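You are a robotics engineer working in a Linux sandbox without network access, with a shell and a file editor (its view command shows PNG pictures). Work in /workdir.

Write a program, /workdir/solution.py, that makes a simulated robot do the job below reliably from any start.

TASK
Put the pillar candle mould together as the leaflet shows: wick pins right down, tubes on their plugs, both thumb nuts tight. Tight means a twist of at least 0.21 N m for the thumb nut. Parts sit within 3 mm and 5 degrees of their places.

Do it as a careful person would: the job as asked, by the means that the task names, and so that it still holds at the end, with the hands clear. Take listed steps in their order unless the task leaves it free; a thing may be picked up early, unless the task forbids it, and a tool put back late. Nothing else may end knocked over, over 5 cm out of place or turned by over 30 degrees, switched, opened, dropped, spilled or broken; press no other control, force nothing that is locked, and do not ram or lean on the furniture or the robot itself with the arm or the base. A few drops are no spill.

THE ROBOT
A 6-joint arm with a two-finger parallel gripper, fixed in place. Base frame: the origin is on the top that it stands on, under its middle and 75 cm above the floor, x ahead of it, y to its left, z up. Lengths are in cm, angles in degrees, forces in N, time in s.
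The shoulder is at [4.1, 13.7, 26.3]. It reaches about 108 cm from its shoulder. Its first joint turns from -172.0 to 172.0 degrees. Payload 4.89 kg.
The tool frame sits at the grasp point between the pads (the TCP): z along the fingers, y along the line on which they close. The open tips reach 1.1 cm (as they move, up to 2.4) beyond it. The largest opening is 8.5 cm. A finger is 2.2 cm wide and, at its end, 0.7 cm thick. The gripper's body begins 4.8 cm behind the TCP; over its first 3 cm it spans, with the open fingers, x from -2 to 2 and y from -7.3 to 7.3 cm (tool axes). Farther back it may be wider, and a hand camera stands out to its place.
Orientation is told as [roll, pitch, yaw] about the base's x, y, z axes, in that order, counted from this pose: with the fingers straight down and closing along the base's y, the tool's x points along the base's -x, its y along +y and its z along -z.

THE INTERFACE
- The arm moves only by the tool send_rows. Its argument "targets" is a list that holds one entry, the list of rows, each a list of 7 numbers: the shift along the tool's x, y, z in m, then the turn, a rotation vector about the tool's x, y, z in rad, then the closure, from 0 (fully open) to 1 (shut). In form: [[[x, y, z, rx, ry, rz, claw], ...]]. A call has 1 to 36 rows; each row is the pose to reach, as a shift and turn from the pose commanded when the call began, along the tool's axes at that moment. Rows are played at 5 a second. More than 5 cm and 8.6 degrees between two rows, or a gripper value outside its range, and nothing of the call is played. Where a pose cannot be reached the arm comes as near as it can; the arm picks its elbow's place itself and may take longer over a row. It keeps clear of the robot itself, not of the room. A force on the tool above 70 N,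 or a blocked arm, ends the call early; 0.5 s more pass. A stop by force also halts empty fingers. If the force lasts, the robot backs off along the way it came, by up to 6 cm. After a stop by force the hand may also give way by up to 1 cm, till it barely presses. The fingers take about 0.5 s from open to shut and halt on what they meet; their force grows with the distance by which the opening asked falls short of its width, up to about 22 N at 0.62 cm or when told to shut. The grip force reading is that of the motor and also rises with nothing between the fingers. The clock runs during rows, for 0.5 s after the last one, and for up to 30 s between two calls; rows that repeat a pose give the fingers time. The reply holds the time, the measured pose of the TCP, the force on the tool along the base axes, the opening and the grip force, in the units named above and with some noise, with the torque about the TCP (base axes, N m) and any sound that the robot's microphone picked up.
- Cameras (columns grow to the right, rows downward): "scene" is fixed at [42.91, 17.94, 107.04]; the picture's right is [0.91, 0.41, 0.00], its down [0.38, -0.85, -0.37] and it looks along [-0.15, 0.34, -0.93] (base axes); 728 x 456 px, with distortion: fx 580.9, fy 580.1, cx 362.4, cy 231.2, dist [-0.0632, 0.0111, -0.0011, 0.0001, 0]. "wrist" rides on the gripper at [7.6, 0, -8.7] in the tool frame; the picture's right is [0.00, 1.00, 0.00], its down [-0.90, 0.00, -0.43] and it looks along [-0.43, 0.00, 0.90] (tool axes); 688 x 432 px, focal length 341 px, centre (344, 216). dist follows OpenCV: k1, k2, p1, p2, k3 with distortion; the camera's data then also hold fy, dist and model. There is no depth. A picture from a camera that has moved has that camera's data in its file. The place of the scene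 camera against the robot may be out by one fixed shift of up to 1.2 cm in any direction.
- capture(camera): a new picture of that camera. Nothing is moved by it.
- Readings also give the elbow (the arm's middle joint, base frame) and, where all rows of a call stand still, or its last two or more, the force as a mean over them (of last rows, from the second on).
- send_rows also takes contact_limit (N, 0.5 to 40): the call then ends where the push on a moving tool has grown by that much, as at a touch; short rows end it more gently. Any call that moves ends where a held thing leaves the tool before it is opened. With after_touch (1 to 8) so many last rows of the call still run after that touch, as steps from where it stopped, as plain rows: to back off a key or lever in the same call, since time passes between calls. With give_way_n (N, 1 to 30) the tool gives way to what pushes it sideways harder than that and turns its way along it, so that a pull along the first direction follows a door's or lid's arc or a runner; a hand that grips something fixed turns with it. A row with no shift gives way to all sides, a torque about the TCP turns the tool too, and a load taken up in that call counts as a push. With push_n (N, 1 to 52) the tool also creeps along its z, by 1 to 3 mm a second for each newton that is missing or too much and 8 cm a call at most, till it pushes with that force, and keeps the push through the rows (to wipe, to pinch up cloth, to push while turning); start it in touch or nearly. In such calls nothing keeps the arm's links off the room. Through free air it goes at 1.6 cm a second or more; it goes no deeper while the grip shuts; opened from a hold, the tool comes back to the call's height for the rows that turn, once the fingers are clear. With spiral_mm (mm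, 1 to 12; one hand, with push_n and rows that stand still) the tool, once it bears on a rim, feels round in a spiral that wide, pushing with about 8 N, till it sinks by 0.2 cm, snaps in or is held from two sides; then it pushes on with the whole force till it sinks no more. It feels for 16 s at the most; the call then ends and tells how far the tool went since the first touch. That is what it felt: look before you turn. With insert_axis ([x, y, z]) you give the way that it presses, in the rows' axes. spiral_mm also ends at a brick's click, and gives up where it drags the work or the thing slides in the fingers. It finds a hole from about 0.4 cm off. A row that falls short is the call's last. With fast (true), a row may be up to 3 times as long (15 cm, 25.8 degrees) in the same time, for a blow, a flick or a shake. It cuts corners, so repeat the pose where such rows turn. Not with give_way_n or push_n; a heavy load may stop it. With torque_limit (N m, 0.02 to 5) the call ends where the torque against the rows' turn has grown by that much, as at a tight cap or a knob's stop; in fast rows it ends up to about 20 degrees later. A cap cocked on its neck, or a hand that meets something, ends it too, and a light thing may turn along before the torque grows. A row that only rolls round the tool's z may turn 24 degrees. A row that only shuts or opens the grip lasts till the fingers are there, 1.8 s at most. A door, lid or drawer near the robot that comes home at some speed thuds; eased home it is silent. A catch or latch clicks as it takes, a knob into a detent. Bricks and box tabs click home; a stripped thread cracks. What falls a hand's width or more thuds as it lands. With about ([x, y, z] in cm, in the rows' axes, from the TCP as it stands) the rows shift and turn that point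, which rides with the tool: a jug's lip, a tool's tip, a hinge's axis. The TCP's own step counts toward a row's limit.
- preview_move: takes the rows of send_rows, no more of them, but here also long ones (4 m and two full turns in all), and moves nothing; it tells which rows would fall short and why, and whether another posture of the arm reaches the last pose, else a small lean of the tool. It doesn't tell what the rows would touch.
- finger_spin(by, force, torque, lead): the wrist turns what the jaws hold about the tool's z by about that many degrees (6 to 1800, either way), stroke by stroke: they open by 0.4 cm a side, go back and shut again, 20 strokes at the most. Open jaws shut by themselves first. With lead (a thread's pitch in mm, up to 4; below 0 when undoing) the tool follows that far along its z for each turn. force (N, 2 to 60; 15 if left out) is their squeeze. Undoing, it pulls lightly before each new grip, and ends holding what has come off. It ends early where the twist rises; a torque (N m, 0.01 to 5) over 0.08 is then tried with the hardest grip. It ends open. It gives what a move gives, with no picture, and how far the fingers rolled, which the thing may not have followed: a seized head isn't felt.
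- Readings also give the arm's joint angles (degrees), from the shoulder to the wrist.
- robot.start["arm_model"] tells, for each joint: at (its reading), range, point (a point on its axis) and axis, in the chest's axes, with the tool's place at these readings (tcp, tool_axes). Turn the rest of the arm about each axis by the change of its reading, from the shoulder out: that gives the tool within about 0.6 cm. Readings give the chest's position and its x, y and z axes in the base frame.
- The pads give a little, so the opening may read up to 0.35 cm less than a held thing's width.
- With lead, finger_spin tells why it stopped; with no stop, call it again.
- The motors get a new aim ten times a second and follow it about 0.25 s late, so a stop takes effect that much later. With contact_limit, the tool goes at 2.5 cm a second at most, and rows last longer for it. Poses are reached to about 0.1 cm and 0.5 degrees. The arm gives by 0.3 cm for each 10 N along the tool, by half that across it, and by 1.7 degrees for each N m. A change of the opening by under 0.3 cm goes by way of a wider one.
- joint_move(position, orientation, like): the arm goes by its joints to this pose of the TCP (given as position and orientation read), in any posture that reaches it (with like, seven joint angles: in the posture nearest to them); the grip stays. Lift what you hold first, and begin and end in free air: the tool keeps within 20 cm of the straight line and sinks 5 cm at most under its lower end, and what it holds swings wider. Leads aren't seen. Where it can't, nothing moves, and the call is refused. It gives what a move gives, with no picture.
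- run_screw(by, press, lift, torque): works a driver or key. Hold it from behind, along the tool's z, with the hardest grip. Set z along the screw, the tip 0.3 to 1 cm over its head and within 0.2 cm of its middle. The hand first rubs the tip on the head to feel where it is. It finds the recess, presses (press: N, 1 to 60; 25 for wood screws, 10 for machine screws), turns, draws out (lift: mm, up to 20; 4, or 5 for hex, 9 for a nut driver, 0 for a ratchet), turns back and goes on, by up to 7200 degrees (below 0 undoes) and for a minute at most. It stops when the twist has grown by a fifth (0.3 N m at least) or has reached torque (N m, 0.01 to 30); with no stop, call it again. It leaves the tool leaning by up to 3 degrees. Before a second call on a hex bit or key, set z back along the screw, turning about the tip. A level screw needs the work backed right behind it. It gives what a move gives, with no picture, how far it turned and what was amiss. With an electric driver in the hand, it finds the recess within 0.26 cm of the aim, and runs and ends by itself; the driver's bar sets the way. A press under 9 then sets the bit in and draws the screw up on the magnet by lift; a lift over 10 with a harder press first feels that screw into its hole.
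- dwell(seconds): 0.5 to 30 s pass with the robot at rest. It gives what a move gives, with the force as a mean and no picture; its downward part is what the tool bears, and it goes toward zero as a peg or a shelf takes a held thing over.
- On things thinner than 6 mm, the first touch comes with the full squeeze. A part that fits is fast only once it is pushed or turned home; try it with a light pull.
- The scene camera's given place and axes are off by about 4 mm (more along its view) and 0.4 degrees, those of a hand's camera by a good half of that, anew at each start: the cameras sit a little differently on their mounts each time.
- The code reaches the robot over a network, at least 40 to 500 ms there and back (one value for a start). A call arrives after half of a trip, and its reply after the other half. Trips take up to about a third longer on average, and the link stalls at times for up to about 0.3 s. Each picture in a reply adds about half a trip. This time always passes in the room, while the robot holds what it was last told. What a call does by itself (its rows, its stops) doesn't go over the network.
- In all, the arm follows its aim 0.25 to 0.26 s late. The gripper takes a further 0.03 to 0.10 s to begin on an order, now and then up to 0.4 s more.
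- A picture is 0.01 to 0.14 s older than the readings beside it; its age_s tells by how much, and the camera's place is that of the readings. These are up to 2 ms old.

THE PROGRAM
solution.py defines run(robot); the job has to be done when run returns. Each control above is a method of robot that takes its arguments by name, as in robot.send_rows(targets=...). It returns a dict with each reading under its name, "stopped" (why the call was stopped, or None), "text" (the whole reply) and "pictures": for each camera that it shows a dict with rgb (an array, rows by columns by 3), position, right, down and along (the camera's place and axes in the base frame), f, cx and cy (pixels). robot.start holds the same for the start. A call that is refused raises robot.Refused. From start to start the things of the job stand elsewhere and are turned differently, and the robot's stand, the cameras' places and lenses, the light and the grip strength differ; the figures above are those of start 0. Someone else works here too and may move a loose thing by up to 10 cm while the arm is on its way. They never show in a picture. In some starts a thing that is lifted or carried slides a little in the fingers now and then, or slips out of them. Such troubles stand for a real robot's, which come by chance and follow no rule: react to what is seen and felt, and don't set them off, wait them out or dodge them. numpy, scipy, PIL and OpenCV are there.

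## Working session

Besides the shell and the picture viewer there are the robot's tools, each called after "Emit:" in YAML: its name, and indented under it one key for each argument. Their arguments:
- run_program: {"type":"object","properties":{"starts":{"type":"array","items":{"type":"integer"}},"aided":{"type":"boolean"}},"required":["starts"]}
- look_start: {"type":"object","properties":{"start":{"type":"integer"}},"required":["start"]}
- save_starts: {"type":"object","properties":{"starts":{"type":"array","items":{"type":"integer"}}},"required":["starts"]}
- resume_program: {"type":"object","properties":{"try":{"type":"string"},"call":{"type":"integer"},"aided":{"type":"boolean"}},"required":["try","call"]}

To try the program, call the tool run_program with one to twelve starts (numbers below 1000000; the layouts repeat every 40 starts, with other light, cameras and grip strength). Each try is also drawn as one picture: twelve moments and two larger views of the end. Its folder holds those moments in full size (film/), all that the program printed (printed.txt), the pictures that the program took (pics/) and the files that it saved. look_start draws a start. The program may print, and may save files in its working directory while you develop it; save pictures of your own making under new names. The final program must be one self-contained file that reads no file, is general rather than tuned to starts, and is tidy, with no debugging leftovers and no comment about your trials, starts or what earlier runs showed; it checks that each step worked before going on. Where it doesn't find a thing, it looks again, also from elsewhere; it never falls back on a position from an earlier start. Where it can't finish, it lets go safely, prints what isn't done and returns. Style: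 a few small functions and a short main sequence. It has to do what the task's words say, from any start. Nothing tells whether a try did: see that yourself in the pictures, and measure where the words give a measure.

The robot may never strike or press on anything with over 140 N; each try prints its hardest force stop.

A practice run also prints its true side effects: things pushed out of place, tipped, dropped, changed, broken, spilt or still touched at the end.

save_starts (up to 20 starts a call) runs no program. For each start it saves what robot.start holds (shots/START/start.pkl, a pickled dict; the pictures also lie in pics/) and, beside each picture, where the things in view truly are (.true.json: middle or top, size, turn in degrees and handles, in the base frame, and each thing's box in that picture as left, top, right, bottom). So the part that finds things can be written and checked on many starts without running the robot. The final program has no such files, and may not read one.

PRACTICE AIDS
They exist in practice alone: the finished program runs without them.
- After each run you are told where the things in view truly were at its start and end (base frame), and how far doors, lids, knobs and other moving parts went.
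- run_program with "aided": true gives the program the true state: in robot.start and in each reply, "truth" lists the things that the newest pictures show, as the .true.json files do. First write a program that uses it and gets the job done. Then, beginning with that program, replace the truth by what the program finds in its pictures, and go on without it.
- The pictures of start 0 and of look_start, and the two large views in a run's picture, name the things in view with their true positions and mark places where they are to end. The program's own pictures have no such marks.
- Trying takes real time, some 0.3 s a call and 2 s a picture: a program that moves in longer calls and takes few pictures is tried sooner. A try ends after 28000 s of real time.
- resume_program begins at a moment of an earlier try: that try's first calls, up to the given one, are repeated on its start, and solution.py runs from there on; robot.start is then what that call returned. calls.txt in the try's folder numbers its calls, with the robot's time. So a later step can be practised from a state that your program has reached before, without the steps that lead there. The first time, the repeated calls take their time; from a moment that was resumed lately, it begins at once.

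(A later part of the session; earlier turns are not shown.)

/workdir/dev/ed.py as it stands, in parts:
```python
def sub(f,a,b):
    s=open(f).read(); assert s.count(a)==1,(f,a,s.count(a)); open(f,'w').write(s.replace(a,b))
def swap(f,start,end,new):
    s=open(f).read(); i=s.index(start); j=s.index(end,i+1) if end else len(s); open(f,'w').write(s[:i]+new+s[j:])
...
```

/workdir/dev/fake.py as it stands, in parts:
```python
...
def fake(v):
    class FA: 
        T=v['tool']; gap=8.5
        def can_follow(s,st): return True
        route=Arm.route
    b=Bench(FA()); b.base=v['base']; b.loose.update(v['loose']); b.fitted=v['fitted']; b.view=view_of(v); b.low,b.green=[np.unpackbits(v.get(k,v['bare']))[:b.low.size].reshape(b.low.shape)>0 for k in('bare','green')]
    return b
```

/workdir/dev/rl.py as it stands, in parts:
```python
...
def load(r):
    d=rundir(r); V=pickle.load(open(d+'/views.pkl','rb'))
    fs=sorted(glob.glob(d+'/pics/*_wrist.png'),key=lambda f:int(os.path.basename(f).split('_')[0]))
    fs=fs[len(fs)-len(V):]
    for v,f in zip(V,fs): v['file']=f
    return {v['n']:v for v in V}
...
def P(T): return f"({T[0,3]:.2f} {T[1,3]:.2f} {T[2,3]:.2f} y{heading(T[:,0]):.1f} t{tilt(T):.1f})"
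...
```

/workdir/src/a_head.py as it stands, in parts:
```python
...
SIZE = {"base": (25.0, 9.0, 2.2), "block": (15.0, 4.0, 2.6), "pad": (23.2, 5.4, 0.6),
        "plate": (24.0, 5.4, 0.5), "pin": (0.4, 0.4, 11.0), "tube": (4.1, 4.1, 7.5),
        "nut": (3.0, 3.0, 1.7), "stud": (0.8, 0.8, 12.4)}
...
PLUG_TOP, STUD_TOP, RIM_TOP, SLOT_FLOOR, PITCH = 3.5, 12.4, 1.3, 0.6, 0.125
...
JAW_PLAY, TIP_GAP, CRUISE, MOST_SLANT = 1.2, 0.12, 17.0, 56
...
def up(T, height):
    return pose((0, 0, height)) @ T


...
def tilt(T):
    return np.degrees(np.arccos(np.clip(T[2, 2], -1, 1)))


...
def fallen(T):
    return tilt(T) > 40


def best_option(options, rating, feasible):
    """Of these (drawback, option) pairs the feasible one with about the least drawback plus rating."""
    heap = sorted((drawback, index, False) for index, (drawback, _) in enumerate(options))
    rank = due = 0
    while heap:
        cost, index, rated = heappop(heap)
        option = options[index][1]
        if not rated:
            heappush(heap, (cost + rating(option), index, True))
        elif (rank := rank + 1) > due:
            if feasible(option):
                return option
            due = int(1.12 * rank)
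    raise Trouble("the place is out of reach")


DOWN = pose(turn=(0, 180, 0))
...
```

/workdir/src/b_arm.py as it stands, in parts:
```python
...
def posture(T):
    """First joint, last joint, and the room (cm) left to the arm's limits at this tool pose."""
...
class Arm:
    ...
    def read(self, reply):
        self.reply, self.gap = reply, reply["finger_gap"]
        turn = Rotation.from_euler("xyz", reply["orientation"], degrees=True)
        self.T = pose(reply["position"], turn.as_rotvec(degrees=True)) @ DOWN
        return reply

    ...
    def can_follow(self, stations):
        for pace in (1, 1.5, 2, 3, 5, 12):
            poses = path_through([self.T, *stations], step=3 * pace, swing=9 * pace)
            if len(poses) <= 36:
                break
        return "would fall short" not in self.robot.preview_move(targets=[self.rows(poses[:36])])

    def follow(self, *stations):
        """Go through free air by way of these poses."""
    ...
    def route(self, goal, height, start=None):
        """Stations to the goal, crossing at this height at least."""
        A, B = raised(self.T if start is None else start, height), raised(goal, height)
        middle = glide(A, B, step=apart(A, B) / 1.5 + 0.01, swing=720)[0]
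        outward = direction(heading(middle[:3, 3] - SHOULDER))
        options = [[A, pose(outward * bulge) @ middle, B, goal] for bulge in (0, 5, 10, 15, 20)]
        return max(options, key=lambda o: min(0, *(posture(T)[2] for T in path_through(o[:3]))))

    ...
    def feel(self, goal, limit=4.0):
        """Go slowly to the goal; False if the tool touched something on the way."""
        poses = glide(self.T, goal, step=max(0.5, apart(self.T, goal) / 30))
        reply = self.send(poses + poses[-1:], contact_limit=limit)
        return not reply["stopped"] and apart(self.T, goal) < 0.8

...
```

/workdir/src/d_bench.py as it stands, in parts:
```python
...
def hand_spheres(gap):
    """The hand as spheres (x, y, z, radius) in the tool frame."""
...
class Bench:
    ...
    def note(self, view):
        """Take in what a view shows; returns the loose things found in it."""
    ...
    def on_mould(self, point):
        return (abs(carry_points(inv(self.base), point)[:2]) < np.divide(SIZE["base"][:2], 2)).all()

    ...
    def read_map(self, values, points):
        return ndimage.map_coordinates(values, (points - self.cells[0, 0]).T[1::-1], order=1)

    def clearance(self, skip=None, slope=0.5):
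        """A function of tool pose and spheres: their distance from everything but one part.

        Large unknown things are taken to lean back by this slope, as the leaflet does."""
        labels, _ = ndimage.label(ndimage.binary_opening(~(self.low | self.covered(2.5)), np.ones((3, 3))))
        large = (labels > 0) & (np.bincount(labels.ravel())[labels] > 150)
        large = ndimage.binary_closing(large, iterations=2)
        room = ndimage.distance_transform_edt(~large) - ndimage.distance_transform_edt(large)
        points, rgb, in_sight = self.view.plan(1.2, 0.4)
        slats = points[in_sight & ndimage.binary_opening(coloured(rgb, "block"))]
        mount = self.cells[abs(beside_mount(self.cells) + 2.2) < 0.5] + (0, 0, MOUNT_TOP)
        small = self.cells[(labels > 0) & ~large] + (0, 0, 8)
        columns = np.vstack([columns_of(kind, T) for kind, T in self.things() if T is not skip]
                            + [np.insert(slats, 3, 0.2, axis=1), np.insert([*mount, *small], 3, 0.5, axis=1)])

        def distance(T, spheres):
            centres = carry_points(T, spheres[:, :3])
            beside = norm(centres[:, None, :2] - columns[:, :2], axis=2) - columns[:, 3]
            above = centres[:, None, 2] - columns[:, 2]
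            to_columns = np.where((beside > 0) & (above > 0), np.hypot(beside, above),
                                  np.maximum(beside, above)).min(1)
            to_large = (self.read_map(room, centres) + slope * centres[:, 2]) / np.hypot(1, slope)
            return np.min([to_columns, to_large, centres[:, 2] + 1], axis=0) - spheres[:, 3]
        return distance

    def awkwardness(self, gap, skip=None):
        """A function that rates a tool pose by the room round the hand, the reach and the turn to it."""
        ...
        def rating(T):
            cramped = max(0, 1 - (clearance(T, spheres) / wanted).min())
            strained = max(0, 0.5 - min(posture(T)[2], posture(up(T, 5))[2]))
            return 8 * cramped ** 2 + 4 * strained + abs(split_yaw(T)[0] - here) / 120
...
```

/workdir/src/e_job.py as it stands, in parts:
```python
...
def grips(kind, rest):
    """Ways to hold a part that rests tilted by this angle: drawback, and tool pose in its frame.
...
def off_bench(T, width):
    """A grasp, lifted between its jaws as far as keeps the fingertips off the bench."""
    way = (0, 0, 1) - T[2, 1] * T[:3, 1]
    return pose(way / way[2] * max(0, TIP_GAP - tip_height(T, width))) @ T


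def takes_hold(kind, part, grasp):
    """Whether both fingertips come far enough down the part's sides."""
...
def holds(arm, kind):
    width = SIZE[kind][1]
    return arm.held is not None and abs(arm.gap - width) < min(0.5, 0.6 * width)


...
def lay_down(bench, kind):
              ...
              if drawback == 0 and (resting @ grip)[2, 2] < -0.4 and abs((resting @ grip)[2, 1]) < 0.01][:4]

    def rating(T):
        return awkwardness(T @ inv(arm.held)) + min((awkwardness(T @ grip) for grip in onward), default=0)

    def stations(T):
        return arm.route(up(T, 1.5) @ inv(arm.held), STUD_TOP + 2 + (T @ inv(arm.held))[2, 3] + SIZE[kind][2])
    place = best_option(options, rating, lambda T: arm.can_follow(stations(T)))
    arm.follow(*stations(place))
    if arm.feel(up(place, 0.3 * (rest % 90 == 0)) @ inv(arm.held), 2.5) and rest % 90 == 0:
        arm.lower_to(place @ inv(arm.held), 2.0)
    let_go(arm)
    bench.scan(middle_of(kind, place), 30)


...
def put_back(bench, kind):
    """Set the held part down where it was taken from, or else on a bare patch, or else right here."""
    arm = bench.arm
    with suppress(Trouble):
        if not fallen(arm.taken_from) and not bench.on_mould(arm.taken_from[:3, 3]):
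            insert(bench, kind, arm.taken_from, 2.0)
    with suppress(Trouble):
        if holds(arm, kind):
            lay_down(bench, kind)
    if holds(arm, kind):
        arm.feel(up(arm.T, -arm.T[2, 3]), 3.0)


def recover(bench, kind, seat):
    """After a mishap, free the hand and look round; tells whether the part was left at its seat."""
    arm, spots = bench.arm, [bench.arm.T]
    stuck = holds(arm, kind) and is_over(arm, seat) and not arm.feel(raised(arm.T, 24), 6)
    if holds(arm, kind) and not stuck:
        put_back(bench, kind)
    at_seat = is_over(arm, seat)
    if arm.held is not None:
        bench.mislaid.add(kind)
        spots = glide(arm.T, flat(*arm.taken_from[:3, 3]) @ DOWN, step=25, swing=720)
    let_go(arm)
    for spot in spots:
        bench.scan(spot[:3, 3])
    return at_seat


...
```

```bash
cd /workdir && python - <<'E'
import json,glob
for s in (0,17,19,7):
    f=glob.glob(f'shots/{s}/**/*scene*.true.json',recursive=True)
    d=json.load(open(f[0]))
    d=d if isinstance(d,list) else d.get('things',d)
    print(s)
    for t in d:
        print('  ',{k:v for k,v in t.items() if k not in('box',)})
E
./sm 027; ls runs/027_start17 runs/027_start17/film
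```

```text
0
   {'name': 'red sealing pad', 'centre': [2.0, 36.5, 1.9], 'size': [23.2, 5.4, 1.3], 'yaw': 134.0, 'tilt': 0, 'foot_top_z': [1.2, 2.5]}
   {'name': 'blue pouring plate', 'centre': [-15.5, 32.3, 1.7], 'size': [24.0, 5.4, 1.3], 'yaw': -10.0, 'tilt': 6, 'foot_top_z': [0.0, 3.3]}
   {'name': 'wick pin', 'centre': [47.5, 68.8, 6.1], 'size': [0.4, 0.4, 11.0], 'yaw': 43.0, 'tilt': 1, 'foot_top_z': [0.6, 11.6]}
   {'name': 'mould tube', 'centre': [45.8, 60.5, 3.8], 'size': [4.1, 4.1, 7.5], 'yaw': 116.0, 'tilt': 0, 'foot_top_z': [0.0, 7.5]}
   {'name': 'wick pin', 'centre': [44.1, 72.4, 6.1], 'size': [0.4, 0.4, 11.0], 'yaw': 43.0, 'tilt': 1, 'foot_top_z': [0.6, 11.6]}
   {'name': 'mould tube', 'centre': [32.7, 50.8, 3.8], 'size': [4.1, 4.1, 7.5], 'yaw': 124.0, 'tilt': 0, 'foot_top_z': [0.0, 7.5]}
   {'name': 'wick pin', 'centre': [40.7, 76.1, 6.1], 'size': [0.4, 0.4, 11.0], 'yaw': 43.0, 'tilt': 1, 'foot_top_z': [0.6, 11.6]}
   {'name': 'mould tube', 'centre': [33.7, 80.6, 3.8], 'size': [4.1, 4.1, 7.5], 'yaw': 75.0, 'tilt': 0, 'foot_top_z': [0.0, 7.5]}
   {'name': 'thumb nut', 'centre': [10.8, 59.1, 0.9], 'size': [3.0, 3.0, 1.7], 'yaw': 108.0, 'tilt': 0, 'foot_top_z': [0.0, 1.7]}
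   {'name': 'thumb nut', 'centre': [17.3, 65.6, 0.9], 'size': [3.0, 3.0, 1.7], 'yaw': -169.0, 'tilt': 0, 'foot_top_z': [0.0, 1.7]}
17
   {'name': 'red sealing pad', 'centre': [25.2, -27.8, 1.9], 'size': [23.2, 5.4, 1.3], 'yaw': 26.0, 'tilt': 0, 'foot_top_z': [1.2, 2.5]}
   {'name': 'blue pouring plate', 'centre': [40.0, -9.8, 0.7], 'size': [24.0, 5.4, 1.3], 'yaw': 144.0, 'tilt': 0, 'foot_top_z': [0.0, 1.3]}
   {'name': 'wick pin', 'centre': [25.7, -86.9, 6.1], 'size': [0.4, 0.4, 11.0], 'yaw': -52.0, 'tilt': 1, 'foot_top_z': [0.6, 11.6]}
   {'name': 'mould tube', 'centre': [11.7, -74.2, 3.8], 'size': [4.1, 4.1, 7.5], 'yaw': -124.0, 'tilt': 0, 'foot_top_z': [0.0, 7.5]}
   {'name': 'wick pin', 'centre': [29.6, -83.8, 6.1], 'size': [0.4, 0.4, 11.0], 'yaw': -52.0, 'tilt': 1, 'foot_top_z': [0.6, 11.6]}
   {'name': 'mould tube', 'centre': [29.4, -69.8, 3.8], 'size': [4.1, 4.1, 7.5], 'yaw': 129.0, 'tilt': 0, 'foot_top_z': [0.0, 7.5]}
   {'name': 'wick pin', 'centre': [33.6, -80.7, 6.1], 'size': [0.4, 0.4, 11.0], 'yaw': -52.0, 'tilt': 1, 'foot_top_z': [0.6, 11.6]}
   {'name': 'mould tube', 'centre': [51.3, -77.3, 3.8], 'size': [4.1, 4.1, 7.5], 'yaw': 57.0, 'tilt': 0, 'foot_top_z': [0.0, 7.5]}
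   {'name': 'thumb nut', 'centre': [40.9, -59.6, 0.9], 'size': [3.0, 3.0, 1.7], 'yaw': 81.0, 'tilt': 0, 'foot_top_z': [0.0, 1.7]}
   {'name': 'thumb nut', 'centre': [43.6, -73.7, 0.9], 'size': [3.0, 3.0, 1.7], 'yaw': 169.0, 'tilt': 0, 'foot_top_z': [0.0, 1.7]}
   {'name': 'mould base', 'centre': [27.8, -49.6, 6.2], 'size': [25.0, 9.0, 12.4], 'yaw': -90.0, 'tilt': 0, 'foot_top_z': [0.0, 12.4]}
   {'name': 'plate rest', 'centre': [21.4, -23.1, 0.6], 'size': [18.0, 17.2, 1.2], 'yaw': -73.0, 'tilt': 0, 'foot_top_z': [0.0, 1.2]}
19
   {'name': 'red sealing pad', 'centre': [11.4, -46.4, 0.7], 'size': [23.2, 5.4, 1.3], 'yaw': 112.0, 'tilt': 0, 'foot_top_z': [0.0, 1.3]}
   {'name': 'blue pouring plate', 'centre': [40.2, -7.4, 1.8], 'size': [24.0, 5.4, 1.3], 'yaw': -141.0, 'tilt': 6, 'foot_top_z': [0.0, 3.5]}
   {'name': 'wick pin', 'centre': [28.0, -75.9, 6.1], 'size': [0.4, 0.4, 11.0], 'yaw': -108.0, 'tilt': 1, 'foot_top_z': [0.6, 11.6]}
   {'name': 'mould tube', 'centre': [17.0, -65.5, 3.8], 'size': [4.1, 4.1, 7.5], 'yaw': -122.0, 'tilt': 0, 'foot_top_z': [0.0, 7.5]}
   {'name': 'wick pin', 'centre': [32.7, -77.5, 6.1], 'size': [0.4, 0.4, 11.0], 'yaw': -108.0, 'tilt': 1, 'foot_top_z': [0.6, 11.6]}
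   {'name': 'mould tube', 'centre': [27.3, -60.0, 3.8], 'size': [4.1, 4.1, 7.5], 'yaw': -23.0, 'tilt': 0, 'foot_top_z': [0.0, 7.5]}
   {'name': 'wick pin', 'centre': [37.5, -79.0, 6.1], 'size': [0.4, 0.4, 11.0], 'yaw': -108.0, 'tilt': 1, 'foot_top_z': [0.6, 11.6]}
   {'name': 'mould tube', 'centre': [46.7, -66.8, 3.8], 'size': [4.1, 4.1, 7.5], 'yaw': 79.0, 'tilt': 0, 'foot_top_z': [0.0, 7.5]}
   {'name': 'thumb nut', 'centre': [41.3, -42.4, 0.9], 'size': [3.0, 3.0, 1.7], 'yaw': -120.0, 'tilt': 0, 'foot_top_z': [0.0, 1.7]}
   {'name': 'thumb nut', 'centre': [36.3, -36.2, 0.9], 'size': [3.0, 3.0, 1.7], 'yaw': -179.0, 'tilt': 0, 'foot_top_z': [0.0, 1.7]}
   {'name': 'leaflet', 'centre': [58.2, -39.6, 13.3], 'size': [42.0, 19.3, 26.5], 'yaw': -90.0, 'tilt': 0, 'foot_top_z': [0.0, 26.5]}
   {'name': 'plate rest', 'centre': [30.8, -14.3, 0.6], 'size': [18.0, 17.2, 1.2], 'yaw': -90.0, 'tilt': 0, 'foot_top_z': [0.0, 1.2]}
   {'name': 'mould base', 'centre': [27.8, -39.6, 6.2], 'size': [25.0, 9.0, 12.4], 'yaw': -90.0, 'tilt': 0, 'foot_top_z': [0.0, 12.4]}
7
   {'name': 'red sealing pad', 'centre': [22.0, -25.0, 1.9], 'size': [23.2, 5.4, 1.3], 'yaw': -6.0, 'tilt': 0, 'foot_top_z': [1.2, 2.5]}
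   {'name': 'blue pouring plate', 'centre': [22.9, -15.5, 1.9], 'size': [24.0, 5.4, 1.3], 'yaw': -6.0, 'tilt': 0, 'foot_top_z': [1.2, 2.5]}
   {'name': 'wick pin', 'centre': [16.4, -85.4, 6.1], 'size': [0.4, 0.4, 11.0], 'yaw': -84.0, 'tilt': 1, 'foot_top_z': [0.6, 11.6]}
   {'name': 'mould tube', 'centre': [4.2, -59.4, 3.8], 'size': [4.1, 4.1, 7.5], 'yaw': -168.0, 'tilt': 0, 'foot_top_z': [0.0, 7.5]}
   {'name': 'wick pin', 'centre': [21.4, -84.9, 6.1], 'size': [0.4, 0.4, 11.0], 'yaw': -84.0, 'tilt': 1, 'foot_top_z': [0.6, 11.6]}
   {'name': 'mould tube', 'centre': [28.0, -74.6, 3.8], 'size': [4.1, 4.1, 7.5], 'yaw': -9.0, 'tilt': 0, 'foot_top_z': [0.0, 7.5]}
   {'name': 'wick pin', 'centre': [26.3, -84.3, 6.1], 'size': [0.4, 0.4, 11.0], 'yaw': -84.0, 'tilt': 1, 'foot_top_z': [0.6, 11.6]}
   {'name': 'mould tube', 'centre': [36.3, -76.3, 3.8], 'size': [4.1, 4.1, 7.5], 'yaw': 52.0, 'tilt': 0, 'foot_top_z': [0.0, 7.5]}
   {'name': 'thumb nut', 'centre': [37.2, -52.3, 0.9], 'size': [3.0, 3.0, 1.7], 'yaw': 73.0, 'tilt': 0, 'foot_top_z': [0.0, 1.7]}
   {'name': 'thumb nut', 'centre': [34.0, -66.4, 0.9], 'size': [3.0, 3.0, 1.7], 'yaw': 162.0, 'tilt': 0, 'foot_top_z': [0.0, 1.7]}
   {'name': 'leaflet', 'centre': [53.2, -49.6, 13.3], 'size': [42.0, 19.3, 26.5], 'yaw': -90.0, 'tilt': 0, 'foot_top_z': [0.0, 26.5]}
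   {'name': 'plate rest', 'centre': [22.5, -20.2, 0.6], 'size': [18.0, 17.2, 1.2], 'yaw': -96.0, 'tilt': 0, 'foot_top_z': [0.0, 1.2]}
   {'name': 'mould base', 'centre': [22.8, -49.6, 6.2], 'size': [25.0, 9.0, 12.4], 'yaw': -90.0, 'tilt': 0, 'foot_top_z': [0.0, 12.4]}
== 027_start1: laid pad #48 FLIPPED 0.06 laid pad #70 laid pad #93
== 027_start17: !! TROUBLE in pick the arm did not get there (stopped in row 14: the arm was blocked (hand on something outside)) !! ENDED the arm did not get there (stopped in row 14: the arm was blocked (hand on something outside))
== 027_start19: laid plate #42 FLIPPED 0.08 laid plate #68 0.06 laid plate #93 SLID plate [ 2.15 -0.02 0.19] t180 #107 shut_on 0.10 laid plate #119 SLID plate [-2.03 0.03 -0.02] t180 #133 shut_on 0.12 laid plate #145 0.07 laid plate #170 !! ENDED the plate could not be turned upright
== 027_start20: laid pad #40 FLIPPED SLID plate [-2.16 -0.18 -2.03] t0 #50 follow SLID pad [14.22 4.65 -7.82] t64 #53 follow laid pad #60
runs/027_start17:
calls.txt
film
film.png
log.txt
moves.pkl
pics
printed.txt
solution.py
views.pkl

runs/027_start17/film:
00_0s.png
01_5s.png
02_5s.png
03_11s.png
04_22s.png
05_29s.png
06_29s.png
07_38s.png
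08_44s.png
09_52s.png
10_52s.png
11_52s.png
```

```bash
cd /workdir && cat dev/fake.py; cat dev/state.py; ./lg 027_start17 1 40 | tail -22
```

```text
exec(open('/workdir/dev/rl.py').read().split("if __name__")[0])
import time
def fake(v):
    class FA: 
        T=v['tool']; gap=8.5
        def can_follow(s,st): return True
        route=Arm.route
    b=Bench(FA()); b.base=v['base']; b.loose.update(v['loose']); b.fitted=v['fitted']; b.view=view_of(v); b.low,b.green=[np.unpackbits(v.get(k,v['bare']))[:b.low.size].reshape(b.low.shape)>0 for k in('bare','green')]
    return b
# state.py RUN CALL 'code' [RUN CALL 'code' ...] -> dev/x_state.py : resume with the bench state of the last view at or before CALL
import sys,pickle,base64,zlib,re
out='def _dev(robot):\n    import base64,zlib\n    bench = Bench(Arm(robot)); arm = bench.arm\n'
for run,call,code in zip(*[iter(sys.argv[1:])]*3):
    V=[v for v in pickle.load(open(f'/workdir/runs/{run}/views.pkl','rb')) if v['n']<=int(call)][-1]
    S={k:V.get(k) for k in('camera','base','loose','fitted','bare','green','held','taken','mislaid')}
    line=[l for l in open(f'/workdir/runs/{run}/log.txt') if re.match(r'  #(\d+) \S+ [\d.]+ \[',l) and int(l.split()[0][1:])<=int(call)][-1]
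    pos=re.search(r'\[.*?\]',line).group(0)
    out+=f'''    if norm(np.subtract(robot.start['position'], {pos})) < 0.15:
        S = pickle.loads(zlib.decompress(base64.b64decode({base64.b64encode(zlib.compress(pickle.dumps(S)))!r})))
        arm.camera, bench.base, bench.fitted, bench.mislaid = S['camera'], S['base'], S['fitted'], S['mislaid'] or set()
        bench.loose.update(S['loose']); bench.low, bench.green = [np.unpackbits(S[k])[:bench.low.size].reshape(bench.low.shape) > 0 for k in ('bare','green')]
        arm.claw = 1.0 if robot.start['finger_force'] > 8 else max(0.0, claw_for(arm.gap))
        if robot.start['finger_force'] > 8: arm.held, arm.taken_from = S['held'], S['taken']
        bench.look()
'''+''.join('        '+l+'\n' for l in code.split('\n'))+'        return\n'
open('/workdir/dev/x_state.py','w').write(out+'    _log("!! no state")\n')
  #4 follow<travel<aim_at 10.8 [26.48, -50.39, 27.19] [0.0, 22.2, -162.5] F [-0.6, -0.3, -0.1] Tq [-0.01, -0.02, -0.02] gap 8.55 mF[-0.14, -0.19, 0.25]
    TRUE block [29.7, -83.7, 1.3] y -52.0 t 0 [0.0, 2.6]
  #7 follow<travel<aim_at 14.7 [29.57, -50.44, 14.32] [0.1, 3.1, 161.7] F [0.1, 0.1, 0.8] Tq [0.01, -0.01, -0.03] gap 8.55 mF[-0.01, -0.45, -0.49]
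  #10 follow<travel<aim_at 21.9 [26.28, -49.22, 14.44] [-0.1, 3.2, -18.3] F [0.3, -0.1, -0.6] Tq [0.02, -0.04, -0.03] gap 8.55 mF[-0.1, -0.21, -0.13]
  #13 follow<travel<aim_at 25.6 [29.57, -49.54, 27.18] [0.2, 22.0, 17.7] F [-0.8, -0.1, 0.0] Tq [0.03, 0.0, -0.03] gap 8.55 mF[0.0, 0.12, 0.1]
* calib [-0.12 -0.09 -0.54][ 0.31  0.13 -0.4 ] base(27.80 -49.59 -0.00 y-89.8 t0.0) m0.98
   saw pad(25.18 -27.75 1.30 y26.1 t0.7) block(29.80 -83.73 -0.00 y38.8 t0.0) tube(29.49 -69.82 -0.00 y0.0 t0.0) nut(43.68 -73.61 -0.00 y-0.0 t0.0) nut(40.90 -59.56 -0.00 y0.0 t0.0) pin(33.6
   saw pad(25.16 -27.71 1.19 y25.9 t1.7) block(29.78 -83.73 -0.00 y38.3 t0.0) tube(29.48 -69.85 -0.00 y0.0 t0.0) nut(43.69 -73.67 -0.00 y-0.0 t0.0) nut(40.89 -59.60 -0.00 y0.0 t0.0) pin(29.7
   saw pad(25.21 -27.78 1.27 y26.0 t0.3)
   saw nut(40.89 -59.59 -0.00 y0.0 t0.0)
   saw pad(25.19 -27.72 1.25 y26.1 t1.6) block(29.81 -83.73 -0.00 y38.5 t0.0) tube(29.50 -69.85 -0.00 y0.0 t0.0) nut(43.70 -73.66 -0.00 y-0.0 t0.0) pin(29.81 -83.73 0.60 y38.5 t0.0) pin(33.7
  #16 follow<travel<aim_at 32.3 [25.93, -82.33, 29.07] [0.0, 14.8, 20.3] F [0.7, -0.7, -0.7] Tq [-0.05, 0.01, -0.02] gap 8.55 mF[0.2, -0.06, -0.13]
   saw block(29.69 -83.71 -0.00 y38.4 t0.0) tube(29.38 -69.79 -0.00 y0.0 t0.0) tube(11.61 -74.22 0.00 y-0.0 t0.0) nut(43.57 -73.66 -0.00 y-0.0 t0.0) nut(40.77 -59.57 -0.00 y0.0 t0.0) pin(29.
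  #19 follow<travel<aim_at 38.4 [30.64, -16.31, 28.88] [-0.1, 14.9, 19.9] F [0.2, 0.4, 0.0] Tq [-0.03, -0.02, 0.02] gap 8.55 mF[-0.25, 0.02, 0.16]
   saw pad(25.22 -27.81 1.27 y26.1 t0.8) plate(40.00 -9.75 0.02 y144.2 t0.2)
   grasp plate (40.00 -9.75 0.02 y144.2 t0.2) held [-0.    0.   -2.14][ 0. -0.  0.] room 9.2 clear 1.40
  #22 follow<locate<_dev 44.4 [39.96, -9.8, 9.69] [-0.3, 0.0, -35.6] F [-0.1, -0.2, -0.5] Tq [0.03, -0.02, -0.04] gap 8.55 mF[0.3, 0.25, -0.32]
   saw pad(25.26 -28.00 1.08 y26.9 t0.9) plate(40.00 -9.78 0.01 y144.2 t0.4)
   grasp plate (40.00 -9.78 0.51 y144.2 t179.6) held [-4.64  0.   -9.3 ][  0. 126.   0.] room 11.0 clear -0.98
  #25 follow<pick<_dev 51.5 [48.57, -15.66, 16.69] [0.8, 53.2, -35.1] F [-0.7, -0.1, 0.4] Tq [-0.06, 0.01, 0.0] gap 6.55 the wrist leant on something, up to 25 N stops so far: 1 stopped in r
!! TROUBLE in pick the arm did not get there (stopped in row 14: the arm was blocked (hand on something outside))
!! ENDED the arm did not get there (stopped in row 14: the arm was blocked (hand on something outside))
```

View /workdir/runs/027_start17/film/11_52s.png

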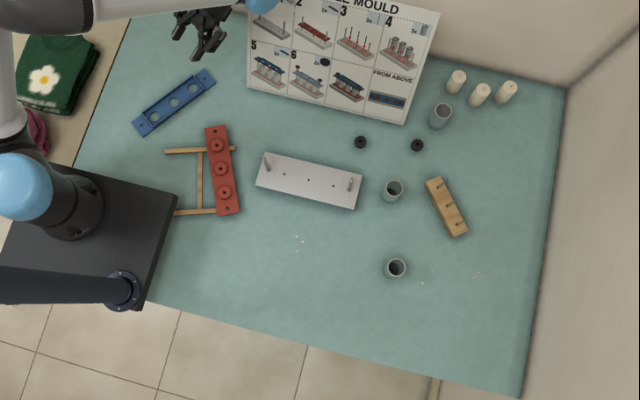

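```bash
cd /workdir && sed -n '/#42 /,/#70 /p' runs/027_start19/log.txt | grep -v "TRUE\|saw" | cut -c1-330 | head -40; grep -h "grasp .*clear -" runs/02[1-7]*/log.txt | cut -c1-170 | head -20
```

```text
  #42 look<look_at<scan taken
* laid plate #42
* FLIPPED
  #43 can_follow<best_option<aim_at every row is in reach
  #44 follow<travel<aim_at 87.2 [1.44, -66.58, 14.09] [-0.3, 24.9, -99.8] F [-0.7, 0.5, 0.7] Tq [-0.01, 0.01, 0.0] gap 8.53 mF[0.08, 0.04, -0.3]
  #45 look<find_again<locate taken
  #46 can_follow<feasible<best_option every row is in reach
   grasp plate (1.93 -63.51 0.76 y61.9 t2.8) held [-2.    0.   -1.57][ 0. -0.  0.] room 2.2 clear 1.39
  #47 follow<locate<fetch 91.9 [1.14, -65.44, 9.81] [-2.9, 0.4, -118.1] F [-0.2, 0.3, -1.2] Tq [-0.05, -0.02, 0.01] gap 8.53 mF[0.08, -0.02, -0.59]
  #48 look<find_again<locate taken
  #49 can_follow<best_option<aim_at every row is in reach
  #50 follow<travel<aim_at 95.3 [0.58, -66.08, 14.33] [0.1, 24.9, -120.1] F [-0.1, 0.1, -0.6] Tq [0.0, -0.01, -0.04] gap 8.53 mF[-0.03, 0.1, -0.45]
  #51 look<find_again<locate taken
  #52 can_follow<feasible<best_option every row is in reach
   grasp plate (1.95 -63.52 1.35 y61.9 t179.9) held [-3.5   0.   -1.36][  0. 173.   0.] room 2.3 clear 1.45
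  #53 follow<pick<fetch 99.9 [0.3, -66.66, 4.31] [0.1, 6.8, -118.3] F [-0.2, 1.0, -0.7] Tq [-0.03, 0.01, 0.0] gap 6.62 mF[0.27, -0.02, -0.6]
  #54 feel<pick<fetch 101.7 [0.19, -66.76, 2.46] [0.0, 6.9, -117.8] F [0.0, 0.4, -1.1] Tq [0.04, 0.02, -0.01] gap 6.62
  #55 settle<pick<fetch 102.7 [0.21, -66.68, 2.27] [0.0, 6.9, -117.8] F [-0.1, 0.2, -0.1] Tq [-0.01, 0.01, 0.0] gap 6.62
  #56 shut_on<pick<fetch 104.8 [0.21, -66.69, 2.27] [0.0, 6.8, -117.8] F [0.2, 0.9, 0.3] Tq [0.04, -0.03, -0.03] gap 5.39 mF[0.01, 0.11, 0.23]
  #57 follow<pick<fetch 106.2 [0.2, -66.73, 5.3] [0.0, 6.8, -118.3] F [-0.5, 0.5, -0.3] Tq [-0.02, 0.02, 0.0] gap 5.39 mF[-0.01, -0.07, -0.63]
  #58 look<see_in_hand<pick taken
   inhand plate [-3.48  0.   -1.34][ -0.01 173.08   0.13] d0.00 #58
* picked plate [-3.48  0.   -1.34][ -0.01 173.08   0.13] #58
  #59 can_follow<best_option<lay_down every row is in reach
  #60 follow<lay_down<fetch 112.1 [1.02, -68.69, 3.68] [0.3, 7.1, -90.1] F [-0.4, -0.5, -1.1] Tq [-0.04, -0.02, -0.02] gap 5.39 mF[-0.06, 0.1, -0.74]
  #61 feel<lay_down<fetch 113.7 [1.01, -68.57, 2.48] [-0.2, 7.0, -90.2] F [-0.4, 0.3, -0.8] Tq [-0.02, 0.0, 0.0] gap 5.39
  #62 lower_to<lay_down<fetch 115.9 [0.99, -68.6, 2.3] [-0.1, 6.9, -89.7] F [-0.1, 0.0, 0.3] Tq [-0.06, -0.03, 0.02] gap 5.39 mF[0.12, -0.05, 0.61]
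  #63 lower_to<lay_down<fetch 117.5 [1.0, -68.54, 2.29] [-0.1, 6.8, -89.7] F [-0.1, -0.1, 0.1] Tq [-0.07, -0.01, 0.03] gap 5.39 mF[0.05, 0.18, 1.03]
* left 0.08
  #64 set_gap<let_go<lay_down 119.1 [1.01, -68.53, 2.21] [-0.1, 6.8, -89.7] F [0.7, 0.5, -0.3] Tq [-0.01, -0.01, 0.01] gap 6.63 mF[-0.21, -0.06, -0.03]
  #65 follow<let_go<lay_down 121.3 [1.03, -68.61, 17.0] [-0.1, 6.8, -89.7] F [0.4, -0.7, 0.8] Tq [0.02, 0.02, 0.0] gap 6.63 mF[0.22, -0.18, 0.27]
  #66 can_follow<best_option<aim_at every row is in reach
  #67 follow<travel<aim_at 124.1 [5.8, -63.67, 18.6] [-15.5, 15.0, -82.4] F [0.0, 0.3, 0.3] Tq [0.01, -0.01, -0.01] gap 8.53 mF[0.2, 0.21, 0.23]
  #68 look<look_at<scan taken
* laid plate #68
  #69 can_follow<best_option<aim_at every row is in reach
  #70 follow<travel<aim_at 127.0 [1.61, -67.95, 14.01] [-0.2, 24.9, -80.1] F [0.3, -0.6, 0.2] Tq [0.03, -0.02, 0.01] gap 8.53 mF[-0.21, -0.39, -0.34]
   grasp nut (27.29 -67.44 1.43 y-170.3 t90.0) held [-0.16  0.   -2.86][ 0. 38.  0.] room 3.5 clear -0.24
   grasp plate (40.00 -9.78 0.51 y144.2 t179.6) held [-4.64  0.   -9.3 ][  0. 126.   0.] room 11.0 clear -0.98
```

```bash
cd /workdir && sed -n '/#70 /,/#170 /p' runs/027_start19/log.txt | grep "can_follow<feas\|grasp" | cut -c1-400 | head -30; cat > /tmp/t.py <<'E'
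exec(open('/workdir/dev/fake.py').read())
V=load('027_start19')
for n in (51,71):
    v=[v for v in V if v['n']==n][0]
    b=fake(v); b.note(b.view); part=b.loose['plate'][0]
    print(n,P(part))
    rating=b.awkwardness(6.6,skip=part)
    for d,g in grips('plate',180):
        if d<1.1:
            T=part@g
            if T[2,2]<-0.4:
                T=off_bench(T,5.4)
                print(d,T[:3,3].round(1),np.round(posture(T),1),takes_hold('plate',part,T),round(rating(T),1),b.clearance(part)(T,hand_spheres(6.6)).min().round(1))
E
python /tmp/t.py
```

```text
  #72 can_follow<feasible<best_option would fall short: row 14, 15, 16, 17, 18, 19, 20, 21, 22, 23, 24, 25, 26, 27, 28, 29, 30, 31, 32, 33 (row 14: the arm would meet the robot's body; short by 1.7 cm and 6.0 degrees; no clear posture reaches the last pose from here; it does with the tool turned b
  #73 can_follow<feasible<best_option would fall short: row 14, 15, 16, 17, 18, 19, 20, 21, 22, 23, 24, 25, 26, 27, 28, 29, 30, 31, 32, 33 (row 14: the arm would meet the robot's body; short by 1.7 cm and 6.0 degrees; no clear posture reaches the last pose from here; it does with the tool turned b
  #74 can_follow<feasible<best_option would fall short: row 14, 15, 16, 17, 18, 19, 20, 21, 22, 23, 24, 25, 26, 27, 28, 29, 30, 31, 32, 33 (row 14: the arm would meet the robot's body; short by 1.8 cm and 6.0 degrees; no clear posture reaches the last pose from here; it does with the tool turned b
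  #75 can_follow<feasible<best_option would fall short: row 12, 13, 14, 15, 16, 17, 18, 19, 20, 21, 22, 23, 24, 25, 26, 27, 28, 29, 30, 31, 32, 33 (row 12: the arm would meet the robot's body; short by 1.2 cm and 6.0 degrees; no clear posture reaches the last pose from here; it does with the tool 
  #76 can_follow<feasible<best_option would fall short: row 12, 13, 14, 15, 16, 17, 18, 19, 20, 21, 22, 23, 24, 25, 26, 27, 28, 29, 30, 31, 32, 33 (row 12: the arm would meet the robot's body; short by 1.2 cm and 6.0 degrees; no clear posture reaches the last pose from here; it does with the tool 
  #77 can_follow<feasible<best_option would fall short: row 12, 13, 14, 15, 16, 17, 18, 19, 20, 21, 22, 23, 24, 25, 26, 27, 28, 29, 30, 31, 32, 33 (row 12: the arm would meet the robot's body; short by 1.2 cm and 6.0 degrees; no clear posture reaches the last pose from here; it does with the tool 
  #78 can_follow<feasible<best_option every row is in reach
   grasp plate (1.01 -64.94 1.37 y89.8 t179.9) held [-2.    0.   -0.93][  0. 180.   0.] room 2.3 clear 1.55
  #97 can_follow<feasible<best_option would fall short: row 14, 15, 16, 17, 18, 19, 20, 21, 22, 23, 24, 25, 26, 27, 28, 29, 30, 31, 32, 33 (row 14: the arm would meet the robot's body; short by 1.7 cm and 6.0 degrees; no clear posture reaches the last pose from here; it does with the tool turned b
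  #98 can_follow<feasible<best_option would fall short: row 14, 15, 16, 17, 18, 19, 20, 21, 22, 23, 24, 25, 26, 27, 28, 29, 30, 31, 32, 33 (row 14: the arm would meet the robot's body; short by 1.8 cm and 6.0 degrees; no clear posture reaches the last pose from here; it does with the tool turned b
  #99 can_follow<feasible<best_option would fall short: row 13, 14, 15, 16, 17, 18, 19, 20, 21, 22, 23, 24, 25, 26, 27, 28, 29, 30, 31, 32, 33 (row 13: the arm would meet the robot's body; short by 1.3 cm and 6.0 degrees; no clear posture reaches the last pose from here; it does with the tool turn
  #100 can_follow<feasible<best_option would fall short: row 12, 13, 14, 15, 16, 17, 18, 19, 20, 21, 22, 23, 24, 25, 26, 27, 28, 29, 30, 31, 32, 33 (row 12: the arm would meet the robot's body; short by 1.2 cm and 6.0 degrees; no clear posture reaches the last pose from here; it does with the tool 
  #101 can_follow<feasible<best_option would fall short: row 13, 14, 15, 16, 17, 18, 19, 20, 21, 22, 23, 24, 25, 26, 27, 28, 29, 30, 31, 32, 33 (row 13: the arm would meet the robot's body; short by 1.4 cm and 6.0 degrees; no clear posture reaches the last pose from here; it does with the tool turn
  #102 can_follow<feasible<best_option would fall short: row 14, 15, 16, 17, 18, 19, 20, 21, 22, 23, 24, 25, 26, 27, 28, 29, 30, 31, 32, 33 (row 14: the arm would meet the robot's body; short by 1.8 cm and 6.0 degrees; no clear posture reaches the last pose from here; it does with the tool turned b
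  #103 can_follow<feasible<best_option every row is in reach
   grasp plate (0.91 -64.94 1.37 y90.7 t179.5) held [-0.03  0.   -0.94][  0. 173.   0.] room 2.3 clear 1.44
  #123 can_follow<feasible<best_option would fall short: row 14, 15, 16, 17, 18, 19, 20, 21, 22, 23, 24, 25, 26, 27, 28, 29, 30, 31, 32, 33 (row 14: the arm would meet the robot's body; short by 1.7 cm and 6.0 degrees; no clear posture reaches the last pose from here; it does with the tool turned b
  #124 can_follow<feasible<best_option would fall short: row 14, 15, 16, 17, 18, 19, 20, 21, 22, 23, 24, 25, 26, 27, 28, 29, 30, 31, 32, 33 (row 14: the arm would meet the robot's body; short by 1.6 cm and 5.0 degrees; no clear posture reaches the last pose from here; it does with the tool turned b
  #125 can_follow<feasible<best_option would fall short: row 14, 15, 16, 17, 18, 19, 20, 21, 22, 23, 24, 25, 26, 27, 28, 29, 30, 31, 32, 33 (row 14: the arm would meet the robot's body; short by 1.7 cm and 6.0 degrees; no clear posture reaches the last pose from here; it does with the tool turned b
  #126 can_follow<feasible<best_option would fall short: row 12, 13, 14, 15, 16, 17, 18, 19, 20, 21, 22, 23, 24, 25, 26, 27, 28, 29, 30, 31, 32, 33 (row 12: the arm would meet the robot's body; short by 1.1 cm and 6.0 degrees; no clear posture reaches the last pose from here; it does with the tool 
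  #127 can_follow<feasible<best_option would fall short: row 12, 13, 14, 15, 16, 17, 18, 19, 20, 21, 22, 23, 24, 25, 26, 27, 28, 29, 30, 31, 32, 33 (row 12: the arm would meet the robot's body; short by 1.1 cm and 6.0 degrees; no clear posture reaches the last pose from here; it does with the tool 
  #128 can_follow<feasible<best_option would fall short: row 13, 14, 15, 16, 17, 18, 19, 20, 21, 22, 23, 24, 25, 26, 27, 28, 29, 30, 31, 32, 33 (row 13: the arm would meet the robot's body; short by 1.2 cm and 5.0 degrees; no clear posture reaches the last pose from here; it does with the tool turn
  #129 can_follow<feasible<best_option every row is in reach
   grasp plate (0.98 -65.16 1.38 y89.7 t179.4) held [-2.    0.   -0.93][  0. 180.   0.] room 2.3 clear 1.53
  #149 can_follow<feasible<best_option would fall short: row 14, 15, 16, 17, 18, 19, 20, 21, 22, 23, 24, 25, 26, 27, 28, 29, 30, 31, 32, 33 (row 14: the arm would meet the robot's body; short by 1.7 cm and 6.0 degrees; no clear posture reaches the last pose from here; it does with the tool turned b
  #150 can_follow<feasible<best_option would fall short: row 14, 15, 16, 17, 18, 19, 20, 21, 22, 23, 24, 25, 26, 27, 28, 29, 30, 31, 32, 33 (row 14: the arm would meet the robot's body; short by 1.8 cm and 6.0 degrees; no clear posture reaches the last pose from here; it does with the tool turned b
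  #151 can_follow<feasible<best_option would fall short: row 13, 14, 15, 16, 17, 18, 19, 20, 21, 22, 23, 24, 25, 26, 27, 28, 29, 30, 31, 32, 33 (row 13: the arm would meet the robot's body; short by 1.3 cm and 5.0 degrees; no clear posture reaches the last pose from here; it does with the tool turn
  #152 can_follow<feasible<best_option would fall short: row 10, 11, 12, 13, 14, 15, 16, 17, 18, 19, 20, 21, 22, 23, 24, 25, 26, 27, 28, 29, 30, 31, 32, 33 (row 10: the arm would meet the robot's body; short by 0.1 cm and 8.0 degrees; no clear posture reaches the last pose from here; it does with t
  #153 can_follow<feasible<best_option would fall short: row 13, 14, 15, 16, 17, 18, 19, 20, 21, 22, 23, 24, 25, 26, 27, 28, 29, 30, 31, 32, 33 (row 13: the arm would meet the robot's body; short by 1.3 cm and 6.0 degrees; no clear posture reaches the last pose from here; it does with the tool turn
  #154 can_follow<feasible<best_option would fall short: row 14, 15, 16, 17, 18, 19, 20, 21, 22, 23, 24, 25, 26, 27, 28, 29, 30, 31, 32, 33 (row 14: the arm would meet the robot's body; short by 1.8 cm and 6.0 degrees; no clear posture reaches the last pose from here; it does with the tool turned bTraceback (most recent call last):
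  File "/tmp/t.py", line 4, in <module>
    v=[v for v in V if v['n']==n][0]
                       ~^^^^^
TypeError: 'int' object is not subscriptable
```

```bash
cd /workdir && cat dev/rl.py | head -40; grep "#72 " runs/027_start19/log.txt; sed -i 's/^V=load(.027_start19.)/V=load("027_start19"); V=list(V.values()) if isinstance(V,dict) else V/' /tmp/t.py; python /tmp/t.py
```

```text
import pickle,glob,json,os,sys,re
exec(''.join(open(f).read() for f in sorted(glob.glob('/workdir/src/[a-y]_*.py'))))
np.set_printoptions(precision=2,suppress=True,linewidth=170)
def rundir(r): return glob.glob(f'/workdir/runs/{r}' if '_' in r else f'/workdir/runs/{r}_*')[0]
def load(r):
    d=rundir(r); V=pickle.load(open(d+'/views.pkl','rb'))
    fs=sorted(glob.glob(d+'/pics/*_wrist.png'),key=lambda f:int(os.path.basename(f).split('_')[0]))
    fs=fs[len(fs)-len(V):]
    for v,f in zip(V,fs): v['file']=f
    return {v['n']:v for v in V}
def view_of(v,balance=None):
    j=json.load(open(v['file'][:-4]+'.json')); j['rgb']=cv2.imread(v['file'])[...,::-1]
    return View(j,v['tool'],v['gap'],v['camera'],balance)
def P(T): return f"({T[0,3]:.2f} {T[1,3]:.2f} {T[2,3]:.2f} y{heading(T[:,0]):.1f} t{tilt(T):.1f})"
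def mont(ims,cols,out='/workdir/v.png'):
    ims=list(ims)
    while len(ims)%cols: ims.append(ims[0]*0)
    cv2.imwrite(out,np.vstack([np.hstack(ims[i:i+cols]) for i in range(0,len(ims),cols)]))
def pic(v,scale=1.0,box=None):
    im=cv2.imread(v['file'])
    if box: im=im[box[1]:box[3],box[0]:box[2]]
    im=cv2.resize(im,None,fx=scale,fy=scale,interpolation=cv2.INTER_AREA if scale<1 else cv2.INTER_CUBIC)
    cv2.putText(im,str(v['n']),(5,15),0,0.5,(0,0,255),1); return im
def overlay(v,things,scale=2.0,box=None,reach=2):
    im=cv2.resize(np.clip(v.rgb,0,255).astype('uint8')[...,::-1],None,fx=scale,fy=scale,interpolation=cv2.INTER_CUBIC)
    for k,T in things:
        M=v.from_base()@T; px,nm,off,fd=find_edges(v,M,outline(k,inv(M)[:3,3]),reach)
        for p,o,f in zip(px,off,fd): cv2.circle(im,tuple(((p+0.5)*scale-0.5).round().astype(int).tolist()),1,(0,255,0) if f and abs(o)<1 else (0,0,255),-1)
    if box: im=im[int(box[1]*scale):int(box[3]*scale),int(box[0]*scale):int(box[2]*scale)]
    return np.ascontiguousarray(im)
if __name__=='__main__':
    # rl.py RUN cols scale [box=l,t,r,b] callnos...
    V=load(sys.argv[1]); a=sys.argv[4:]; box=None
    if a and ',' in a[0]: box=[int(x) for x in a.pop(0).split(',')]
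    mont([pic(V[int(n)],float(sys.argv[3]),box) for n in a or V],int(sys.argv[2]))
  #72 can_follow<feasible<best_option would fall short: row 14, 15, 16, 17, 18, 19, 20, 21, 22, 23, 24, 25, 26, 27, 28, 29, 30, 31, 32, 33 (row 14: the arm would meet the robot's body; short by 1.7 cm and 6.0 degrees; no clear posture reaches the last pose from here; it does with the tool turned b
51 (1.95 -63.52 1.35 y61.9 t179.9)
0.0 [ -2.9 -72.6   2.1] [-109.9    4.    -6.5] True 94.9 -5.7
0.25 [ -2.7 -72.7   2.1] [-109.8    4.1   -6.6] True 94.1 -5.6
0.25 [ -3.1 -72.5   2.1] [-110.1    4.    -6.5] True 95.6 -5.7
0.0 [ -2.9 -72.6   2.1] [-109.9 -176.    -6.5] True 96.4 -5.7
0.25 [ -2.7 -72.7   2.1] [-109.8 -175.9   -6.6] True 95.6 -5.6
0.25 [ -3.1 -72.5   2.1] [-110.1 -176.    -6.5] True 97.1 -5.7
0.0 [  6.8 -54.4   2.1] [-94.4  12.4   9.7] True 28.2 -2.6
0.25 [  7.  -54.5   2.1] [-94.   12.6   9.7] True 26.1 -2.4
0.25 [  6.6 -54.3   2.1] [-94.8  12.2   9.8] True 30.3 -2.8
0.0 [  6.8 -54.4   2.1] [ -94.4 -167.6    0.5] True 9.5 0.0
0.25 [  7.  -54.5   2.1] [ -94.  -167.4    0.5] True 9.8 -0.0
0.25 [  6.6 -54.3   2.1] [ -94.8 -167.8    0.4] True 9.6 0.0
1.0 [ -2.9 -72.6   2.2] [-109.8    4.8   -4.2] True 55.9 -3.4
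1.0 [ -2.9 -72.6   2.2] [-109.8 -175.2   -4.2] True 57.4 -3.4
1.0 [  6.8 -54.5   2.2] [-95.3  13.9  10. ] True 23.8 -2.2
1.0 [  6.8 -54.5   2.2] [ -95.3 -166.1    0.8] True 7.2 0.4
71 (1.01 -64.94 1.37 y89.8 t179.9)
0.0 [  1.  -75.3   2.1] [-101.    -5.6   -9.9] True 123.0 -6.6
0.25 [  1.2 -75.3   2.1] [-100.9   -5.5   -9.9] True 122.6 -6.5
0.25 [  0.7 -75.3   2.1] [-101.2   -5.7   -9.9] True 123.5 -6.6
0.0 [  1.  -75.3   2.1] [-101.   174.4   -9.9] True 124.5 -6.6
0.25 [  1.2 -75.3   2.1] [-100.9  174.5   -9.9] True 124.1 -6.5
0.25 [  0.7 -75.3   2.1] [-101.2  174.3   -9.9] True 125.0 -6.6
0.0 [  1.  -54.6   2.1] [-121.5  -16.8    6.1] True 17.5 -1.4
0.25 [  1.3 -54.6   2.1] [-121.2  -16.6    6.2] True 17.5 -1.4
0.25 [  0.8 -54.6   2.1] [-121.9  -17.1    6. ] True 17.5 -1.4
0.0 [  1.  -54.6   2.1] [-121.5  163.2    1.4] True 1.9 1.4
0.25 [  1.3 -54.6   2.1] [-121.2  163.4    1.3] True 1.7 1.4
0.25 [  0.8 -54.6   2.1] [-121.9  162.9    1.4] True 2.1 1.4
1.0 [  1.  -75.2   2.2] [-101.2   -6.7   -7.5] True 79.8 -4.3
1.0 [  1.  -75.2   2.2] [-101.2  173.3   -7.5] True 81.3 -4.3
1.0 [  1.  -54.7   2.2] [-120.2  -18.7    4.6] True 7.9 0.0
1.0 [  1.  -54.7   2.2] [-120.2  161.3    1.7] True 1.7 1.4
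```

```bash
cd /workdir && cat > /tmp/e.py <<'EOF'
exec(open('dev/ed.py').read())
sub(A,'''    while heap:
        cost, index, rated''','''    while heap and heap[0][0] < np.inf:
        cost, index, rated''')
sub(D,'''        Large unknown things are taken to lean back by this slope, as the leaflet does."""''',
'''        Large unknown things are taken to lean back from an upright hand by this slope, as the leaflet does."""''')
sub(D,'''            to_large = (self.read_map(room, centres) + slope * centres[:, 2]) / np.hypot(1, slope)
''','''            lean = slope if tilt(T @ DOWN) < 25 else 0.1
            to_large = (self.read_map(room, centres) + lean * centres[:, 2]) / np.hypot(1, lean)
''')
sub(D,'''            cramped = max(0, 1 - (clearance(T, spheres) / wanted).min())
''','''            room = clearance(T, spheres)
            if room[spheres[:, 2] < -8].min() < 0:
                return np.inf
            cramped = max(0, 1 - (room / wanted).min())
''')
swap(E,'''    def rating(T):
        return awkwardness(T @ inv(arm.held)) + min(''','''    arm.follow(*stations(place))''','''    def next_grasp(T):
        return min((T @ grip for grip in onward), key=awkwardness, default=T @ inv(arm.held))

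    def stations(T):
        return arm.route(up(T, 5) @ inv(arm.held), STUD_TOP + 2 + (T @ inv(arm.held))[2, 3] + SIZE[kind][2])
    place = best_option(options, lambda T: awkwardness(T @ inv(arm.held)) + awkwardness(next_grasp(T)),
                        lambda T: arm.can_follow(stations(T)) and arm.can_follow(arm.route(next_grasp(T), CRUISE)))
''')
sub(E,'''    with suppress(Trouble):
        if not fallen(arm.taken_from) and not bench.on_mould(arm.taken_from[:3, 3]):''','''    with suppress(Trouble):
        if holds(arm, kind) and not fallen(arm.taken_from) and not bench.on_mould(arm.taken_from[:3, 3]):''')
sub(E,'''    if holds(arm, kind):
        arm.feel(up(arm.T, -arm.T[2, 3]), 3.0)''','''    if arm.held is not None and arm.gap > 0.15:
        arm.feel(up(arm.T, -arm.T[2, 3]), 3.0)''')
sub(E,'''    if holds(arm, kind) and not stuck:
        put_back''','''    if not stuck:
        put_back''')
EOF
python /tmp/e.py; cat dev/ed.py; sed -n '/^def lay_down/,/^def fetch/p' src/e_job.py; cat dev/x_drop.py; grep -h "not in the fingers" -B3 runs/02*/log.txt | grep -o "gap [0-9.-]*" | sort | uniq -c
```

```text
def sub(f,a,b):
    s=open(f).read(); assert s.count(a)==1,(f,a,s.count(a)); open(f,'w').write(s.replace(a,b))
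def swap(f,start,end,new):
    s=open(f).read(); i=s.index(start); j=s.index(end,i+1) if end else len(s); open(f,'w').write(s[:i]+new+s[j:])
A,B,C,D,E,Z=['/workdir/src/'+n for n in('a_head.py','b_arm.py','c_vision.py','d_bench.py','e_job.py','z_debug.py')]
def lay_down(bench, kind):
    """Lower the held part on a bare patch of the bench, as nearly upright as the grip allows.

    A pad or plate that has been turned over is set down sloping, one end on the bench."""
    arm, slant = bench.arm, turn_of(DOWN @ bench.arm.held)[1]
    halfway, most = (abs(slant) - 80, 130) if kind in FLAT else (90, 90 + MOST_SLANT)
    rest = 0 if abs(slant) < MOST_SLANT and kind != "pin" else halfway if abs(slant) < most else 180
    resting = pose(turn=(0, np.copysign(rest, slant), 0))
    resting = up(resting, -carry_points(resting, corners_of(kind))[:, 2].min())
    room = ndimage.distance_transform_edt(ndimage.binary_closing(bench.green) & ~bench.covered(1.0))
    spots = bench.cells[::5, ::5][room[::5, ::5] > 6]
    places = [flat(*spot, yaw) @ resting for spot in spots for yaw in range(0, 360, 30)]
    options = [(apart(T, arm.T) / 30 + max(0, 6 - bench.read_map(room, carry_points(T, corners_of(kind))).min()), T)
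               for T in places]
    awkwardness = bench.awkwardness(SIZE[kind][1] + JAW_PLAY)
    onward = [grip for drawback, grip in grips(kind, rest * (rest >= 90))
              if drawback == 0 and (resting @ grip)[2, 2] < -0.4 and abs((resting @ grip)[2, 1]) < 0.01][:4]

    def next_grasp(T):
        return min((T @ grip for grip in onward), key=awkwardness, default=T @ inv(arm.held))

    def stations(T):
        return arm.route(up(T, 5) @ inv(arm.held), STUD_TOP + 2 + (T @ inv(arm.held))[2, 3] + SIZE[kind][2])
    place = best_option(options, lambda T: awkwardness(T @ inv(arm.held)) + awkwardness(next_grasp(T)),
                        lambda T: arm.can_follow(stations(T)) and arm.can_follow(arm.route(next_grasp(T), CRUISE)))
    arm.follow(*stations(place))
    if arm.feel(up(place, 0.3 * (rest % 90 == 0)) @ inv(arm.held), 2.5) and rest % 90 == 0:
        arm.lower_to(place @ inv(arm.held), 2.0)
    let_go(arm)
    bench.scan(middle_of(kind, place), 30)


def fetch(bench, kind):

def _dev(robot):
    bench = Bench(Arm(robot)); arm = bench.arm
    bench.survey()
    rng = np.random.default_rng(int(abs(bench.base[0, 3]) * 1000))
    real, done = _G['insert'], set()
    def insert(bench, kind, seat, mouth):
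        key = (kind, round(seat[0, 3] / 3), round(seat[1, 3] / 3))
        if kind == 'pin' and key not in done and len(done) < 3 and mouth != 2.0:
            done.add(key)
            arm.follow(raised(pose((*rng.normal(0, 1.5, 2), 0)) @ arm.T, rng.uniform(15, 21)))
            arm.set_gap(3); arm.shut_on(0.4)
            raise Trouble('TEST RELEASE')
        return real(bench, kind, seat, mouth)
    _G['insert'] = insert
    for kind, x in STEPS[:4]:
        fit_part(bench, kind, x)
      7 gap 0.0
      1 gap 0.01
      1 gap 0.03
      1 gap 0.04
      2 gap 1.56
      1 gap 1.58
      2 gap 1.59
      2 gap 1.6
      2 gap 1.61
      2 gap 1.62
      4 gap 1.63
      2 gap 1.64
      2 gap 1.67
```

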